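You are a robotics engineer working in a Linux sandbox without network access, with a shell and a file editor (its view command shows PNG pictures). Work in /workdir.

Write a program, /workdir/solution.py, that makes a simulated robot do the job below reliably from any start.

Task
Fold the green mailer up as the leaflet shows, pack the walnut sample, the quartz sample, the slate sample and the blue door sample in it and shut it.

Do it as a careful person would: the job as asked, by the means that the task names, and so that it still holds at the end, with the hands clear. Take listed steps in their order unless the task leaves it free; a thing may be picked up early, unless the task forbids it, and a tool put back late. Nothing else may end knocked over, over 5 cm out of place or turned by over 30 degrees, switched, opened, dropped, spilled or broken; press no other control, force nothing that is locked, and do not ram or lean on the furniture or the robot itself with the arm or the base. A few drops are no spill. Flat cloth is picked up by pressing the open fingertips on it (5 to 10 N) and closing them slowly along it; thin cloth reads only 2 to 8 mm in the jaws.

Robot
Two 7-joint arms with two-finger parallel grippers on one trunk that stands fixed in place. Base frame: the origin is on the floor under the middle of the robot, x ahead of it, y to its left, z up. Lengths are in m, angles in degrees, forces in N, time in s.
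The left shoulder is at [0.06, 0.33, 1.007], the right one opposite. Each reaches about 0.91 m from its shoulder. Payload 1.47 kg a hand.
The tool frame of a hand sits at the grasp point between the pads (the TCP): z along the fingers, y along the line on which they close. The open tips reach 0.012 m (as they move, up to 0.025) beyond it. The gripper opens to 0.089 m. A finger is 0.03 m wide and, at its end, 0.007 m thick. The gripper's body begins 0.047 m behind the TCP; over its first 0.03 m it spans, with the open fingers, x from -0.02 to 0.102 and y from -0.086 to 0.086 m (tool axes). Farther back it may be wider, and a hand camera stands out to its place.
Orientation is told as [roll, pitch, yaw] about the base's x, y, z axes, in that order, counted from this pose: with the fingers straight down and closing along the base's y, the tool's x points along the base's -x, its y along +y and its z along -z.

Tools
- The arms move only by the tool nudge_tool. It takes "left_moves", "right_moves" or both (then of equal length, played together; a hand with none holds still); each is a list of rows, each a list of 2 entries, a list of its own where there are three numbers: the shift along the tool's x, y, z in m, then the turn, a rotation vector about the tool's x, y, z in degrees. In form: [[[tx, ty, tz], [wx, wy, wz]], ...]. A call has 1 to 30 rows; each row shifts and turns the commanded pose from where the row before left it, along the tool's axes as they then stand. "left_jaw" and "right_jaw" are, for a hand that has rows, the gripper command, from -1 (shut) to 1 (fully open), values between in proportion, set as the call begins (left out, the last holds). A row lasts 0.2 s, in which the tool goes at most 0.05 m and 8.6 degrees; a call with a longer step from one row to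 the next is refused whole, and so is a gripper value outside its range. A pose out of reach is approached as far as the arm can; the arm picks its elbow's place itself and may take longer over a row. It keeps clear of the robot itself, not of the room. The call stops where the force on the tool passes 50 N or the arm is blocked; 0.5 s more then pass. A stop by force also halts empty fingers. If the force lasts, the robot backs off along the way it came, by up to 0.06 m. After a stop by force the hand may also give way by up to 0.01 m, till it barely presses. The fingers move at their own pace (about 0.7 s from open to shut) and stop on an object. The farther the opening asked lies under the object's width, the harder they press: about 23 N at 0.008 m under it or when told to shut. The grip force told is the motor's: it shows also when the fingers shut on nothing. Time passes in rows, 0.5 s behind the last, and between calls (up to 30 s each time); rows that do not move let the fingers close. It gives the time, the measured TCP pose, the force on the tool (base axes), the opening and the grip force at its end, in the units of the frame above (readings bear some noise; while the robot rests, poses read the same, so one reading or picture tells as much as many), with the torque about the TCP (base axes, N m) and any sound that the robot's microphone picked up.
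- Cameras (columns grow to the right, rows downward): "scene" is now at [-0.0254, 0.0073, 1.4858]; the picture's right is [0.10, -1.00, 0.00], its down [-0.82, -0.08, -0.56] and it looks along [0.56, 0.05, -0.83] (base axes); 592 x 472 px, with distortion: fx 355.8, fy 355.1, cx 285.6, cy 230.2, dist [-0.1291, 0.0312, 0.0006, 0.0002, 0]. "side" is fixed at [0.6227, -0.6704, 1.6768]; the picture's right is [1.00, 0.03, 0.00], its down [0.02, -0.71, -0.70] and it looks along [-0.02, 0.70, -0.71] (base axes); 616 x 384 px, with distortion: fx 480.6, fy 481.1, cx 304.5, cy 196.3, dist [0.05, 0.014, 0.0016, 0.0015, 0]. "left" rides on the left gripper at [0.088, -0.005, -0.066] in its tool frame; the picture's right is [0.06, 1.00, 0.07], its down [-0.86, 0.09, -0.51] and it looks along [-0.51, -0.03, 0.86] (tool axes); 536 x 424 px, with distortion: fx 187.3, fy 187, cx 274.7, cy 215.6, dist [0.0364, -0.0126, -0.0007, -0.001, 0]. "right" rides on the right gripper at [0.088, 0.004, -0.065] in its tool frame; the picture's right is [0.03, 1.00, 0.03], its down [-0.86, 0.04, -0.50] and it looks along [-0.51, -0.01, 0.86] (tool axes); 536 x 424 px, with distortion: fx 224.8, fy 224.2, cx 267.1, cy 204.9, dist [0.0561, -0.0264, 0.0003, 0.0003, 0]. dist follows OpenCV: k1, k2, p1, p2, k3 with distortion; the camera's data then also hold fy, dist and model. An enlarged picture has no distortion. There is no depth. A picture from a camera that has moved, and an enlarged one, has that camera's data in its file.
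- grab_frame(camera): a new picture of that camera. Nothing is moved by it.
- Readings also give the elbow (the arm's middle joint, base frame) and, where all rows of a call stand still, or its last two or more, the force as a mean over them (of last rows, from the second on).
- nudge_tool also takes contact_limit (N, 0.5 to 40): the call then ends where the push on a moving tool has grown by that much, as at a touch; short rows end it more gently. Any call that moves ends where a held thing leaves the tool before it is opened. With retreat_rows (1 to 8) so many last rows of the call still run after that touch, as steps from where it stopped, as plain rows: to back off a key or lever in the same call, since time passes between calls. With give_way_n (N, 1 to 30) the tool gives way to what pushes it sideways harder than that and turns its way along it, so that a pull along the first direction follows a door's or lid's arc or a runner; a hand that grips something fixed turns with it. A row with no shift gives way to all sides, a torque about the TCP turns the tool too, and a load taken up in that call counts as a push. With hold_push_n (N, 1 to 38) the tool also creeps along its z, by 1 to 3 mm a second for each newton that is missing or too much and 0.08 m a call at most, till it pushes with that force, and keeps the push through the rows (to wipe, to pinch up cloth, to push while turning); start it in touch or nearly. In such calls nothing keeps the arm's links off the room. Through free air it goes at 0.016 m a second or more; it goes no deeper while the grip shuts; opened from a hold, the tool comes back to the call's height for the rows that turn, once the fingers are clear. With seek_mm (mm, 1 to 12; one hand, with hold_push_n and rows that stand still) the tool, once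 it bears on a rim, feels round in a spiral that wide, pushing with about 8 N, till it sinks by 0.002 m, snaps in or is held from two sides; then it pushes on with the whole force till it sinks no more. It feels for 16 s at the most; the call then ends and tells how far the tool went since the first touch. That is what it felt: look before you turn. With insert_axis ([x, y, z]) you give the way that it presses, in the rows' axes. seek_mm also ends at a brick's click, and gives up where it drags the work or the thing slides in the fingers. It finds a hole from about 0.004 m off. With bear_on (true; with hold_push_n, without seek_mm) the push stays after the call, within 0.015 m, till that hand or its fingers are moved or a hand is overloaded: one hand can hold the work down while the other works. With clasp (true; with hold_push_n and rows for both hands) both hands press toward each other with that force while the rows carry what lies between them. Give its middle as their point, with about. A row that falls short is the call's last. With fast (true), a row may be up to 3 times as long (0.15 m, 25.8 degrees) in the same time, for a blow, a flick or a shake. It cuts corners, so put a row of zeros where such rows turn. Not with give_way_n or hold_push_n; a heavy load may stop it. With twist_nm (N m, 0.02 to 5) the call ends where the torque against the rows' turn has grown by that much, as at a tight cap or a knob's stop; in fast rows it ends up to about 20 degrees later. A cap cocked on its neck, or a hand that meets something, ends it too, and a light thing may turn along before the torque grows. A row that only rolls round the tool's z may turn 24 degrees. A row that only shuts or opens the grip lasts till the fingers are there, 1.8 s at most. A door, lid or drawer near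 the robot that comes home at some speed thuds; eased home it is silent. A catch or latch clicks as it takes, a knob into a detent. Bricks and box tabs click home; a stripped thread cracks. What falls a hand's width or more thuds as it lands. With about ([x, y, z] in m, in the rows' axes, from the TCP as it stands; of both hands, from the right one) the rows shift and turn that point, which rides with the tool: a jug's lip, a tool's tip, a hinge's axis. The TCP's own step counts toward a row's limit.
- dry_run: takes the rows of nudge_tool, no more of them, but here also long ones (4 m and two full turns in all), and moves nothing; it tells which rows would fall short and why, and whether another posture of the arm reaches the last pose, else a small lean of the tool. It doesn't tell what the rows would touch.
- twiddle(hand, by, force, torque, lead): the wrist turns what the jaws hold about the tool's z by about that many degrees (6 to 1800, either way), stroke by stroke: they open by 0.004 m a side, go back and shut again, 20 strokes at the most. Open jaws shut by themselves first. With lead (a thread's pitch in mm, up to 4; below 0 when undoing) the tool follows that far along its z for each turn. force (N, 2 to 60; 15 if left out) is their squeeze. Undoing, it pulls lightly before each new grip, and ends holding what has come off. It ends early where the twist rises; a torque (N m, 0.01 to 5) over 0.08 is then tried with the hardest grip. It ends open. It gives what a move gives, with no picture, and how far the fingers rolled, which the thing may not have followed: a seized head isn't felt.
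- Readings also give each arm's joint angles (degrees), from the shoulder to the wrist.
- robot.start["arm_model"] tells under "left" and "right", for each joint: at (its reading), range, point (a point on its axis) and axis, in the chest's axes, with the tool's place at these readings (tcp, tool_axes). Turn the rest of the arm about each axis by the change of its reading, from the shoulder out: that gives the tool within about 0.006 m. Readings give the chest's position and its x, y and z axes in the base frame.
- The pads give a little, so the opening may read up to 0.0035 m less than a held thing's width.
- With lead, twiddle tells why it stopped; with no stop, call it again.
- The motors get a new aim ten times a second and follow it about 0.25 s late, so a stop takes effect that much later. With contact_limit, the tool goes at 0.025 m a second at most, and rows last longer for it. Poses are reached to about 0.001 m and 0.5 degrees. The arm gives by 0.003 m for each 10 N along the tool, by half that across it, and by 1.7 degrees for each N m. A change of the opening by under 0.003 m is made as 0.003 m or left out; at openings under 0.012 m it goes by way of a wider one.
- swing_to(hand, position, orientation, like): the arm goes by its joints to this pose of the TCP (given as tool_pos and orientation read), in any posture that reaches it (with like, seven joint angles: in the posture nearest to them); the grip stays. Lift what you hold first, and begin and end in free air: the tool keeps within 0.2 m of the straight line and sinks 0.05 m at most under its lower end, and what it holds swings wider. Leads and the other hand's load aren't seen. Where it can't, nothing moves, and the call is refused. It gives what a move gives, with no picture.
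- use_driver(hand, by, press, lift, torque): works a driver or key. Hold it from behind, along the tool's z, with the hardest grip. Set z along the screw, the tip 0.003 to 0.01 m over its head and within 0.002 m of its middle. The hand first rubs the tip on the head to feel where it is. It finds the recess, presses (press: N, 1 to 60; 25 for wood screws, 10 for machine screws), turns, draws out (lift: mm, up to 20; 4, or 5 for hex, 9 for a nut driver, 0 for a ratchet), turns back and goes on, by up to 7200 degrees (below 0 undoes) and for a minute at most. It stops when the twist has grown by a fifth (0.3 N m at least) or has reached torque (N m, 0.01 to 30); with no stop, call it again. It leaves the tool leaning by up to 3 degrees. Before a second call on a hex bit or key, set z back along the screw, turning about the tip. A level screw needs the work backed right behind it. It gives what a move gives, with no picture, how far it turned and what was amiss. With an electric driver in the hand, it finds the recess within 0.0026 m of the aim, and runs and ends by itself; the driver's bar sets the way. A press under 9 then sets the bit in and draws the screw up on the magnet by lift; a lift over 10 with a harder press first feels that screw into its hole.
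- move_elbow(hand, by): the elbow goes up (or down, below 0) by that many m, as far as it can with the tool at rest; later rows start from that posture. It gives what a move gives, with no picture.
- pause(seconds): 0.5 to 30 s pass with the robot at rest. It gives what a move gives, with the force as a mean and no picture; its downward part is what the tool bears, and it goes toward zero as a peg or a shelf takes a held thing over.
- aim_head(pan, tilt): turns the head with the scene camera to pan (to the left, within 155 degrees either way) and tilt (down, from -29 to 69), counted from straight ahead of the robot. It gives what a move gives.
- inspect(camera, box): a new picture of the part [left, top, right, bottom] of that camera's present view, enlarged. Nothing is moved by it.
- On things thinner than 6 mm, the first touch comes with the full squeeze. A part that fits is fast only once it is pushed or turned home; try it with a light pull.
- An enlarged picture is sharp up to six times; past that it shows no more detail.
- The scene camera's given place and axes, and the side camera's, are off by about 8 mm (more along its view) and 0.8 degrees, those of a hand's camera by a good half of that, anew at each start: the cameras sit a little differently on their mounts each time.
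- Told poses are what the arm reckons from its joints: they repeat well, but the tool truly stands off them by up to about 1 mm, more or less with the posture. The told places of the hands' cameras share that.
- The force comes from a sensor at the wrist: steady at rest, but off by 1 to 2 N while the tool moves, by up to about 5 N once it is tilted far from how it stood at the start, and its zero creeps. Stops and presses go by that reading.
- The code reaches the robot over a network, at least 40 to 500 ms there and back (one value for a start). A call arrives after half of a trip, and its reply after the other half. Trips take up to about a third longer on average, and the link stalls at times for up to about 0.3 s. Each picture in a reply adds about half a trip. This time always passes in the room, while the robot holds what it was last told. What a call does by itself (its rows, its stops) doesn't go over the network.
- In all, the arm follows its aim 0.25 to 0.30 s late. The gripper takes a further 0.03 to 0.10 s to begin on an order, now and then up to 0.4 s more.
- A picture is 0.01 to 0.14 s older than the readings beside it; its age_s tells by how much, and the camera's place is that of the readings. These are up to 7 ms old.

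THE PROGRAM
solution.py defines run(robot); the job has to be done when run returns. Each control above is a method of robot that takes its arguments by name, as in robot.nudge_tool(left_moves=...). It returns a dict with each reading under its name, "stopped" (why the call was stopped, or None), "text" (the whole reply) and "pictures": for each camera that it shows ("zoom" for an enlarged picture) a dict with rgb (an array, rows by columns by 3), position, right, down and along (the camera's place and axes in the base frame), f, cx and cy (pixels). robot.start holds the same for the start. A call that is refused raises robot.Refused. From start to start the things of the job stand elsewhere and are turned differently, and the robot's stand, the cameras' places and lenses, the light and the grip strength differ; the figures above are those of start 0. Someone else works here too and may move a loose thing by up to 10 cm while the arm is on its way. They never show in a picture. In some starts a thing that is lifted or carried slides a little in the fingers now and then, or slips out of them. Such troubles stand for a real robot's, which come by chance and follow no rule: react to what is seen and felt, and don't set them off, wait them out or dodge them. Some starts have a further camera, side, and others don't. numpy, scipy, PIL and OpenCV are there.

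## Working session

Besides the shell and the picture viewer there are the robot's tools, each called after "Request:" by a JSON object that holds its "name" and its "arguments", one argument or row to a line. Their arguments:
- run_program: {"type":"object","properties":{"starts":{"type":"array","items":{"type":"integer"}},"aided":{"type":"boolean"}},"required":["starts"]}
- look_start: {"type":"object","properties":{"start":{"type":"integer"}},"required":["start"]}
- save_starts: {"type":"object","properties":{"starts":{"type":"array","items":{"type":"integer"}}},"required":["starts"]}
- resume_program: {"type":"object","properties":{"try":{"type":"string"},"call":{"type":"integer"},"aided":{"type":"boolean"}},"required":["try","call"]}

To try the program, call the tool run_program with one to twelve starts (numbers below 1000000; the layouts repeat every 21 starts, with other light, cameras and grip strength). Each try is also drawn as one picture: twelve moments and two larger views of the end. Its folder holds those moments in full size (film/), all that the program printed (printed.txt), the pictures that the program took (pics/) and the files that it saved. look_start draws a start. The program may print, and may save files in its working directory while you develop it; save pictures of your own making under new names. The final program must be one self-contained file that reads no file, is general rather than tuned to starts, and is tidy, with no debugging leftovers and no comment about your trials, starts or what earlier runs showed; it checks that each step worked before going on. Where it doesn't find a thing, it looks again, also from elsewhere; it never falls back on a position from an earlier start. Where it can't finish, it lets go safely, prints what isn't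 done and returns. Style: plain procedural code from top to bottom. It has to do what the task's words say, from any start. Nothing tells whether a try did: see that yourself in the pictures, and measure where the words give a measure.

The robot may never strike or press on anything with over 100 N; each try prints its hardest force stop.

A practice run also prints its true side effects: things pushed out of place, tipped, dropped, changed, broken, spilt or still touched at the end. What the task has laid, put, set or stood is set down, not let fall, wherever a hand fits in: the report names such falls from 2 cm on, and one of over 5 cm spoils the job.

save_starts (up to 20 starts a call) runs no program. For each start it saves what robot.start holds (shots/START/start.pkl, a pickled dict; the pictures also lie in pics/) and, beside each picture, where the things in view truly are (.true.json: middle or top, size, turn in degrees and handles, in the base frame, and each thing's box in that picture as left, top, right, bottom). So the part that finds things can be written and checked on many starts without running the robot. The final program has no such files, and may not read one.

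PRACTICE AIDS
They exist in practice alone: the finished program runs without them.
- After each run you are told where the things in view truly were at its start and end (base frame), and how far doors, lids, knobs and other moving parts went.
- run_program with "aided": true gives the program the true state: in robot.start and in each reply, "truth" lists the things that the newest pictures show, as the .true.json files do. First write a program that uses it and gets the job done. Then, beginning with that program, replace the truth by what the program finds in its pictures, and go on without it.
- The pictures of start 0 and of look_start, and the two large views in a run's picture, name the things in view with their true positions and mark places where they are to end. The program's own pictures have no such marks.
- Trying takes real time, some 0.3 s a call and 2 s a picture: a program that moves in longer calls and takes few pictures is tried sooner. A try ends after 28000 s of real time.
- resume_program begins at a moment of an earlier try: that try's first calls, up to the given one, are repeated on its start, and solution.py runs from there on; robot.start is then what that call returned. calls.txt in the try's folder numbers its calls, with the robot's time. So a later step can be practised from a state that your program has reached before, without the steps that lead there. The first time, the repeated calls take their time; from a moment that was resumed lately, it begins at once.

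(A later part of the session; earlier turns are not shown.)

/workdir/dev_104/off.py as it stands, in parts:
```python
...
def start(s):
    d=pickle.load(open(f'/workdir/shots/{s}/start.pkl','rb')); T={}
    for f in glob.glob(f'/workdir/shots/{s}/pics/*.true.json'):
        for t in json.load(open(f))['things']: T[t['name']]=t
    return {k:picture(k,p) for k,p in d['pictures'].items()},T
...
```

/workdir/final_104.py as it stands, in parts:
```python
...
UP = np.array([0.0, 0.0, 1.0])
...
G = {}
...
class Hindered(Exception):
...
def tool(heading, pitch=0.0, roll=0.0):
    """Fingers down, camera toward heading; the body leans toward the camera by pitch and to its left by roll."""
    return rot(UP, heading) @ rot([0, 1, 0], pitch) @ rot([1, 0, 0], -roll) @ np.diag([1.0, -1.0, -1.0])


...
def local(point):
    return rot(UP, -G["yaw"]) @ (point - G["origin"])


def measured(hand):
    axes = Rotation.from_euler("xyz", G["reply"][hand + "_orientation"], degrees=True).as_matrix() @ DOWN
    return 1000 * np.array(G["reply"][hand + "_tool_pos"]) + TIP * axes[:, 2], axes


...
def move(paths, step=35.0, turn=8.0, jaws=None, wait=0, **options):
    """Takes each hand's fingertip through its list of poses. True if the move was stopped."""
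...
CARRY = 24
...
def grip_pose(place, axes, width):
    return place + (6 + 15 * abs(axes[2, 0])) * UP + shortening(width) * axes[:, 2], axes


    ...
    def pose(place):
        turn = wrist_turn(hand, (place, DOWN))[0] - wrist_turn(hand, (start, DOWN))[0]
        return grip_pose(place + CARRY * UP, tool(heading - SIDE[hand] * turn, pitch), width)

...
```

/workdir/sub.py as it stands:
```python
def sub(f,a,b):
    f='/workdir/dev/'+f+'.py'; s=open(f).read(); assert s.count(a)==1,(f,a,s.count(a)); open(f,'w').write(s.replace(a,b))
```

View /tmp/m658.png

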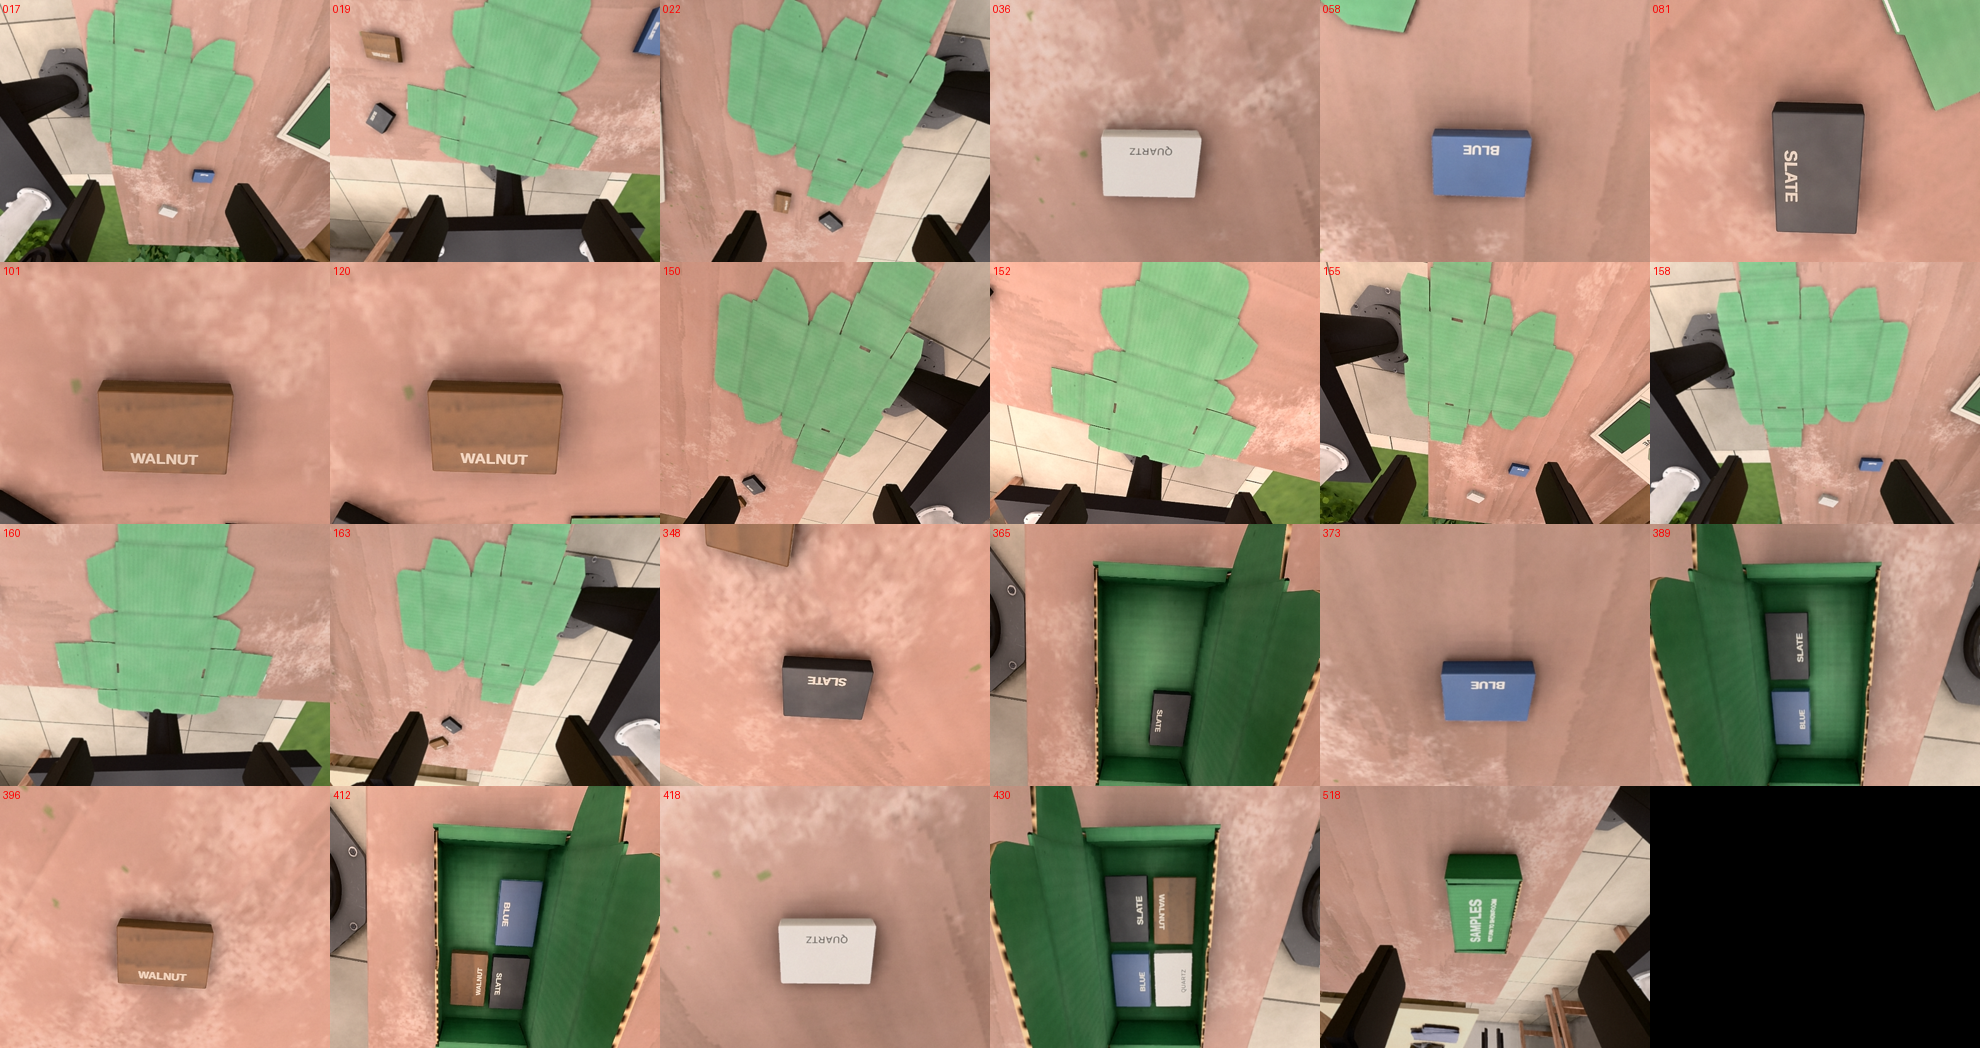

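```bash
cd /workdir; cat mk.sh; cat rs; grep -n "CARRY =\|SAMPLE =" solution.py; cat > solution.py <<'E'
def run(robot):
    print(robot.start["stopped"])
    print(robot.start["text"])
    robot.grab_frame(camera="right")
    robot.inspect(camera="scene", box=[200,150,400,320])
E
```

```text
#!/bin/bash
cd /workdir; f="dev/core.py dev/dbg.py"; for x in "$@"; do f="$f dev/$x.py"; done; cat $f > solution.py; python3 -m py_compile solution.py
#!/usr/bin/env python3
# rs N RUN [RUN..] -> solution.py for resumes at any "==" line of these runs, N steps on;  rs -> full run
import sys,os,glob
os.chdir('/workdir'); os.system('./mk.sh model see prep fold main drv')
if len(sys.argv)>1:
    T={}
    for r in sys.argv[2:]:
        for d in glob.glob(f'/workdir/runs/{r}*'):
            for l in open(d+'/log.txt'):
                if l.startswith('=='):
                    w=l.split(); T[float(w[-1])]=(f'{d}/{int(w[-2]):04d}_state.pkl',int(w[-2]),' '.join(w[1:-2]),int(sys.argv[1]))
    open('solution.py','a').write(f'RESUME = {T!r}\n')
205:SAMPLE = (60, 40, 16)
211:CARRY = 24
```

Request:
{"name": "resume_program", "arguments": {
  "try": "107_start658",
  "call": 377
}}

```text
start 658: the program ran to its end; ended at 929 s after 2 calls; force stops 0; side effects: quartz chip was dropped, not set down; quartz sample was let fall 7 cm into its place; picture: runs/108_start658/film.png
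truly, at the start (base frame, m): green mailer middle [0.547, -0.014, 0.751], turned -110.0 degrees; walnut sample middle [0.731, 0.196, 0.757], turned -104.0 degrees; green mailer inside top [0.551, -0.015, 0.752], turned -110.0 degrees; quartz sample middle [0.574, -0.445, 0.757], turned 146.0 degrees; slate sample middle [0.601, 0.264, 0.757], turned 131.0 degrees; blue door sample middle [0.703, -0.287, 0.757], turned 167.0 degrees; green mailer left front ear middle [0.513, 0.124, 0.751], turned to -0.0 degrees (shut 90.0, open 0.0); green mailer front wall middle [0.472, 0.014, 0.751], turned to 0.0 degrees (shut 90.0, open 0.0); green mailer right inner wall middle [0.482, -0.193, 0.751], turned to 0.0 degrees (shut 90.0, open 0.0); green mailer left outer wall middle [0.591, 0.106, 0.751], turned to -0.0 degrees (shut 90.0, open 0.0); green mailer right wall top middle [0.492, -0.164, 0.751], turned to -0.0 degrees (shut 90.0, open 0.0); green mailer left wall top middle [0.602, 0.137, 0.751], turned to -0.0 degrees (shut 90.0, open 0.0); green mailer right front ear middle [0.433, -0.097, 0.751], turned to -0.0 degrees (shut 90.0, open 0.0); green mailer right outer wall middle [0.503, -0.133, 0.751], turned to -0.0 degrees (shut 90.0, open 0.0); green mailer left inner wall middle [0.613, 0.166, 0.751], turned to -0.0 degrees (shut 90.0, open 0.0); green mailer right back ear middle [0.581, -0.151, 0.751], turned to 0.0 degrees (shut 90.0, open 0.0)
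truly, at the end (base frame, m): green mailer middle [0.58, -0.019, 0.751], turned -91.0 degrees; walnut sample middle [0.56, -0.054, 0.76], turned 89.0 degrees; green mailer inside top [0.584, -0.019, 0.752], turned -91.0 degrees; quartz sample middle [0.561, 0.015, 0.76], turned -90.0 degrees; slate sample middle [0.606, -0.057, 0.76], turned -90.0 degrees; blue door sample middle [0.607, 0.015, 0.76], turned -90.0 degrees; green mailer front wall middle [0.529, -0.018, 0.78], turned to 90.3 degrees (shut 90.0, open 0.0); green mailer left wall top middle [0.581, 0.076, 0.809], turned to 94.0 degrees (shut 90.0, open 0.0); green mailer left inner wall middle [0.581, 0.072, 0.78], turned to 85.3 degrees (shut 90.0, open 0.0); green mailer left front ear middle [0.552, 0.076, 0.778], turned to 89.4 degrees (shut 90.0, open 0.0); green mailer left outer wall middle [0.581, 0.079, 0.78], turned to 89.5 degrees (shut 90.0, open 0.0); green mailer left back ear middle [0.61, 0.076, 0.779], turned to 89.4 degrees (shut 90.0, open 0.0); green mailer lid middle [0.632, -0.02, 0.859], turned to 1.0 degrees (shut 90.0, open 0.0); green mailer back wall middle [0.632, -0.02, 0.78], turned to 89.4 degrees (shut 90.0, open 0.0); green mailer left lid wing middle [0.633, 0.088, 0.859], turned to -0.0 degrees (shut 90.0, open 0.0); green mailer right wall top middle [0.579, -0.114, 0.809], turned to 94.0 degrees (shut 90.0, open 0.0)
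truly, parts that move: green mailer left front ear turns from 90 (shut) to 0 (open) degrees: -0 at the start, -27.9 to 147.3 on the way, 89.4 at the end; green mailer front wall turns from 90 (shut) to 0 (open) degrees: 0 at the start, -2.4 to 146.8 on the way, 90.3 at the end; green mailer right inner wall turns from 90 (shut) to 0 (open) degrees: 0 at the start, 0 to 109.4 on the way, 85.3 at the end; green mailer left outer wall turns from 90 (shut) to 0 (open) degrees: -0 at the start, -0 to 90.5 on the way, 89.5 at the end; green mailer right wall top turns from 90 (shut) to 0 (open) degrees: -0 at the start, -0 to 94 on the way, 94 at the end; green mailer left wall top turns from 90 (shut) to 0 (open) degrees: -0 at the start, -0.2 to 99.7 on the way, 94 at the end; green mailer right front ear turns from 90 (shut) to 0 (open) degrees: -0 at the start, -27.9 to 145.3 on the way, 89.4 at the end; green mailer right outer wall turns from 90 (shut) to 0 (open) degrees: -0 at the start, -0 to 91.2 on the way, 89.5 at the end
stopped in row 17 (right hand): the held thing left the tool; the commanded pose is now the measured one
time_s: 927.7
left_tool_pos: [0.3407, 0.5195, 1.012]
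left_orientation: [0.0, -0.2, -110.0]
left_ft_force: [-0.4, 0.2, 0.1]
left_moment: [-0.05, -0.06, 0.0]
left_width: 0.0887
left_grasp_force: 0.0
left_joint angles: [-34.5, -27.0, 0.4, 135.1, 0.3, 72.1, 35.7]
left_elbow: [-0.0111, 0.281, 1.292]
right_tool_pos: [0.5619, 0.0157, 0.8193]
right_orientation: [0.1, -0.2, -0.6]
right_ft_force: [0.3, -0.2, -0.7]
right_moment: [0.03, 0.01, -0.02]
right_width: 0.0453
right_grasp_force: 0.0
right_joint angles: [9.3, 40.6, 32.2, 90.8, -24.9, 55.7, -129.9]
right_elbow: [0.2768, -0.2661, 1.1999]
right joints allow a turn about the tool's z of: [350.0, -60.0]
chest position: [-0.0001, 0.0, 1.007]
chest axes: [[1.0, 0.0001, 0.0001], [-0.0001, 1.0, 0.0], [-0.0001, 0.0, 1.0]]
head pan, tilt: [0.0, 49.9]
stopped in row 17 (right hand): the held thing left the tool; the commanded pose is now the measured one
```

```bash
cd /workdir && cp final_104.py solution.py && ls runs | tail -3
```

```text
107_start663
107_start664
108_start658
```

```bash
cd /workdir && cat sub.py && grep -n "def lower" -A 8 dev/prep.py && grep -n "def lay_down" -A 10 dev/prep.py && grep -n "def fetch" -A 40 dev/fold.py && cat dev/main.py
```

```text
def sub(f,a,b):
    f='/workdir/dev/'+f+'.py'; s=open(f).read(); assert s.count(a)==1,(f,a,s.count(a)); open(f,'w').write(s.replace(a,b))
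278:def lower(hand, pose):
279-    """Lowers the held sample from over a pose until it stands. Gives how far above the pose that is."""
280-    move({hand: (pose[0] - 5 * UP, pose[1])}, step=2.5, contact_limit=3)
281-    return measured(hand)[0][2] - pose[0][2]
282-
283-
284-def release(hand, gap):
285-    move({hand: G["aim"][hand]}, jaws={hand: gap})
286-    move({hand: shifted(hand, [0, 0, 20])}, step=7)
305:def lay_down(hand, heading, place, pitch, width, way):
306-    """Carries the held sample along a way and puts it on the table."""
307-    down = grip_pose(place, tool(heading, pitch), width)
308-    if not move({hand: way + [(down[0] + CARRY * UP, down[1]), (down[0] + 8 * UP, down[1])]}, step=30, wait=1):
309-        lower(hand, down)
310-    release(hand, width + 22)
311-    move({hand: shifted(hand, 10 * UP - 80 * G["aim"][hand][1][:, 2])})
312-
313-
314-def in_the_way(points):
315-    """How far samples at these points would reach into the room that sliding, turning and folding the blank take."""
347:def fetch(sample, others, slot, attempt):
348-    """Carries a sample low over the table to the tray's side and over its wall to a slot. Gives the hand, if it was taken."""
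349-    hand = "left" if sample[0][1] > folding_spot()[1] else "right"
350-    s, width, pitch = SIDE[hand], SAMPLE[0], 18 * (slot[1] > -15)
351-    choices = [grip for grip in grips(sample, [hand], [width], [pitch], obstacles(others)) if grip[0] < 150]
352-    if not choices or attempt % 3 == 2:
353-        put_aside(sample, others, attempt // 3)
354-        return None
355-    taken = pick(sample, hand, choices[0][2], pitch, width)
356-    if not taken:
357-        rest(hand)
358-        return None
359-    side = at(s * 325, 0, 0, DOWN)[0]
360-    way = route(hand, *taken, side, pitch, width, obstacles(others))
361-    (bearing, first), (_, last) = wrist_turn(hand, way[-1]), wrist_turn(hand, (side, tool(G["yaw"] + 270)))
362-    headings = -s * (bearing + np.linspace(first, max(wrap(last + 90) - 90, -160), 4))
363-    if move({hand: way + [grip_pose(side + CARRY * UP, tool(heading, pitch), width) for heading in headings]}):
364-        move({hand: shifted(hand, [0, 0, 100])})
365-        rest(hand)
366-        return None
367-    locate()
368-    keys = (s * 250, -10, CARRY), (s * 175, -18, 30), (s * 165, -18, 86), (slot[0], -18, 86), (slot[0], slot[1] - 2, 68), (*slot[:2], slot[2] + 40), slot
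369-    way = [grip_pose(at(*key, DOWN)[0], tool(G["yaw"] + 270, pitch), width) for key in keys]
370-    if not move({hand: way[:-1]}, wait=1):
371-        height = lower(hand, way[-1])
372-        note("down", hand)
373-        if height > 22 and opening(hand) > width - 5:
374-            lay_down(hand, headings[-1], side, pitch, width, way[-2::-1])
375-            return hand
376-        release(hand, width + 4)
377-    u, v, z = local(G["aim"][hand][0])
378-    clear = min(v, -22) if abs(u) < 260 else v
379-    go({hand: [(at(*key, DOWN)[0], G["aim"][hand][1]) for key in ((u, v, max(z + 10, 75)), (u, clear, 110), (u, clear - 20, 260))]})
380-    return hand
381-
382-
383-def pull_inward(hand, place, top):
384-    """Draws a sample that lies where the tuck or a wing has to go away from the wall. False if there was no need."""
385-    shift = np.array([max(0, -78 - top[:, 0].min()) - max(0, top[:, 0].max() - 78), max(0, -40 - top[:, 1].min()), 0])
386-    if abs(shift).max() < 5:
387-        return False


# ---------------------------------------------------------------- the job

def back_off():
    """Sets down a held sample, lets go and takes both hands up and out of the way, the one that holds the mailer last."""
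    for hand in sorted(HANDS, key=lambda h: h == G["holder"]):
        if opening(hand) > 10 and G["reply"][hand + "_grasp_force"] > 8:
            move({hand: shifted(hand, [0, 0, -100])}, step=4, contact_limit=3)
        point, axes = measured(hand)
        move({hand: (point, axes)}, jaws={hand: opening(hand) + 18 * (opening(hand) > 1)}, wait=3)
        if point[2] < G["origin"][2] + 220:
            out = point - 70 * axes[:, 2] + 10 * UP
            move({hand: (out, axes)}, step=10)
            move({hand: (np.array([out[0] - 30, out[1], G["origin"][2] + 260]), axes)}, step=20)
    rest(*HANDS)


def untangle():
    """Brings an arm whose elbow or wrist has wandered back to its usual posture."""
    for hand in HANDS:
        joints = np.abs(G["reply"][hand + "_joint angles"])
        if joints[2] > 70 or joints[4] > 100:
            log("untangle")
            reach(hand, aside(hand))


def work(what, creases, step, *args):
    """Does a step again and again until its check holds. After a hindrance, the named creases are measured anew."""
    for _ in range(5):
        try:
            log("==", what, G["robot"].n, G["reply"]["time_s"]); keep("state", [])
            untangle()
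            if front_stands() and not lid_overhangs() and not at_spot():
                bring_to_spot()
            if step(*args):
                return
        except Hindered:
            log("HINDERED", traceback.format_exc().split("\n")[-2])
            back_off()
            locate(*creases)
    raise Unfinished("could not " + what)


STEPS = [("raise the back wall", ["back"], start_back),
         ("fold the front wall", ["front"], fold_front),
         ("fold the back wall", ["back"], finish_back),
         ("fold the left ears", ["back"], fold_ears, "left"),
         ("fold the right ears", ["back"], fold_ears, "right"),
         ("lock the right side", ["right outer"], roll_side, "right"),
         ("lock the left side", ["left outer"], roll_side, "left"),
         ("pack the samples", [], pack),
         ("fold the tuck", ["tuck"], crease_tuck),
         ("fold the left wing", ["left wing"], crease_wing, "left"),
         ("fold the right wing", ["right wing"], crease_wing, "right"),
         ("shut the lid", ["lid"], shut_lid)]


def run(robot):
    begin(robot)
    to_do = list(STEPS)
    try:
        lay_out()
        while to_do:
            work(*to_do[0])
            to_do.pop(0)
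        print("The mailer is folded, packed and shut.")
    except (Unfinished, Hindered, robot.Refused) as trouble:
        log(traceback.format_exc())
        print(f"Stopped: {trouble}. Not done: {', '.join(step[0] for step in to_do)}.")
    try:
        back_off()
    except (Hindered, robot.Refused) as trouble:
        print(f"The hands have let go, but aren't back at rest: {trouble}.")
```

```bash
cd /workdir && python3 - <<'E'
from sub import sub
sub('prep','''def lower(hand, pose):
    """Lowers the held sample from over a pose until it stands. Gives how far above the pose that is."""
    move({hand: (pose[0] - 5 * UP, pose[1])}, step=2.5, contact_limit=3)
''','''def carry(hand, way, **options):
    """Moves a held sample along a way and tells if it is lost. True if the move was stopped."""
    stopped = move({hand: way}, **options)
    if "held thing left" in G["reply"]["text"]:
        print(f"A sample slipped out of the {hand} hand, which stopped {local(measured(hand)[0])[2]:.0f} mm over the table.")
    return stopped


def lower(hand, pose):
    """Lowers the held sample from over a pose until it stands. Gives how far above the pose that is."""
    carry(hand, (pose[0] - 5 * UP, pose[1]), step=2.5, contact_limit=3)
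''')
sub('prep','''    if not move({hand: way + [(down[0] + CARRY * UP, down[1]), (down[0] + 8 * UP, down[1])]}, step=30, wait=1):''',
'''    if not carry(hand, way + [(down[0] + CARRY * UP, down[1]), (down[0] + 8 * UP, down[1])], step=30, wait=1):''')
sub('fold','''    if move({hand: way + [grip_pose(side + CARRY * UP, tool(heading, pitch), width) for heading in headings]}):''',
'''    if carry(hand, way + [grip_pose(side + CARRY * UP, tool(heading, pitch), width) for heading in headings]):''')
sub('fold','''    keys = (s * 250, -10, CARRY), (s * 175, -18, 30), (s * 165, -18, 86), (slot[0], -18, 86), (slot[0], slot[1] - 2, 68), (*slot[:2], slot[2] + 40), slot
''','''    # The sample is high only while it passes the wall, so that elsewhere it can't fall far.
    keys = [(s * 250, -10, CARRY), (s * 175, -18, 30), (s * 165, -18, 84), (s * 35, -18, 84),
            (s * 35, -18, slot[2] + 38), (slot[0], -18, slot[2] + 38), slot + 36 * UP, slot]
''')
sub('fold','''    if not move({hand: way[:-1]}, wait=1):''','''    if not carry(hand, way[:-1], step=45, wait=1):''')
E
./fin && diff final_104.py solution.py
cp solution.py final_109.py; cp -r dev dev_109
```

```text
undefined set() unused {'run'}
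1648 lines; longest 160
810a811,818
> def carry(hand, way, **options):
>     """Moves a held sample along a way and tells if it is lost. True if the move was stopped."""
>     stopped = move({hand: way}, **options)
>     if "held thing left" in G["reply"]["text"]:
>         print(f"A sample slipped out of the {hand} hand, which stopped {local(measured(hand)[0])[2]:.0f} mm over the table.")
>     return stopped
> 
> 
813c821
<     move({hand: (pose[0] - 5 * UP, pose[1])}, step=2.5, contact_limit=3)
---
>     carry(hand, (pose[0] - 5 * UP, pose[1]), step=2.5, contact_limit=3)
841c849
<     if not move({hand: way + [(down[0] + CARRY * UP, down[1]), (down[0] + 8 * UP, down[1])]}, step=30, wait=1):
---
>     if not carry(hand, way + [(down[0] + CARRY * UP, down[1]), (down[0] + 8 * UP, down[1])], step=30, wait=1):
1393c1401
<     if move({hand: way + [grip_pose(side + CARRY * UP, tool(heading, pitch), width) for heading in headings]}):
---
>     if carry(hand, way + [grip_pose(side + CARRY * UP, tool(heading, pitch), width) for heading in headings]):
1398c1406,1408
<     keys = (s * 250, -10, CARRY), (s * 175, -18, 30), (s * 165, -18, 86), (slot[0], -18, 86), (slot[0], slot[1] - 2, 68), (*slot[:2], slot[2] + 40), slot
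---
>     # The sample is high only while it passes the wall, so that elsewhere it can't fall far.
>     keys = [(s * 250, -10, CARRY), (s * 175, -18, 30), (s * 165, -18, 84), (s * 35, -18, 84),
>             (s * 35, -18, slot[2] + 38), (slot[0], -18, slot[2] + 38), slot + 36 * UP, slot]
1400c1410
<     if not move({hand: way[:-1]}, wait=1):
---
>     if not carry(hand, way[:-1], step=45, wait=1):
```

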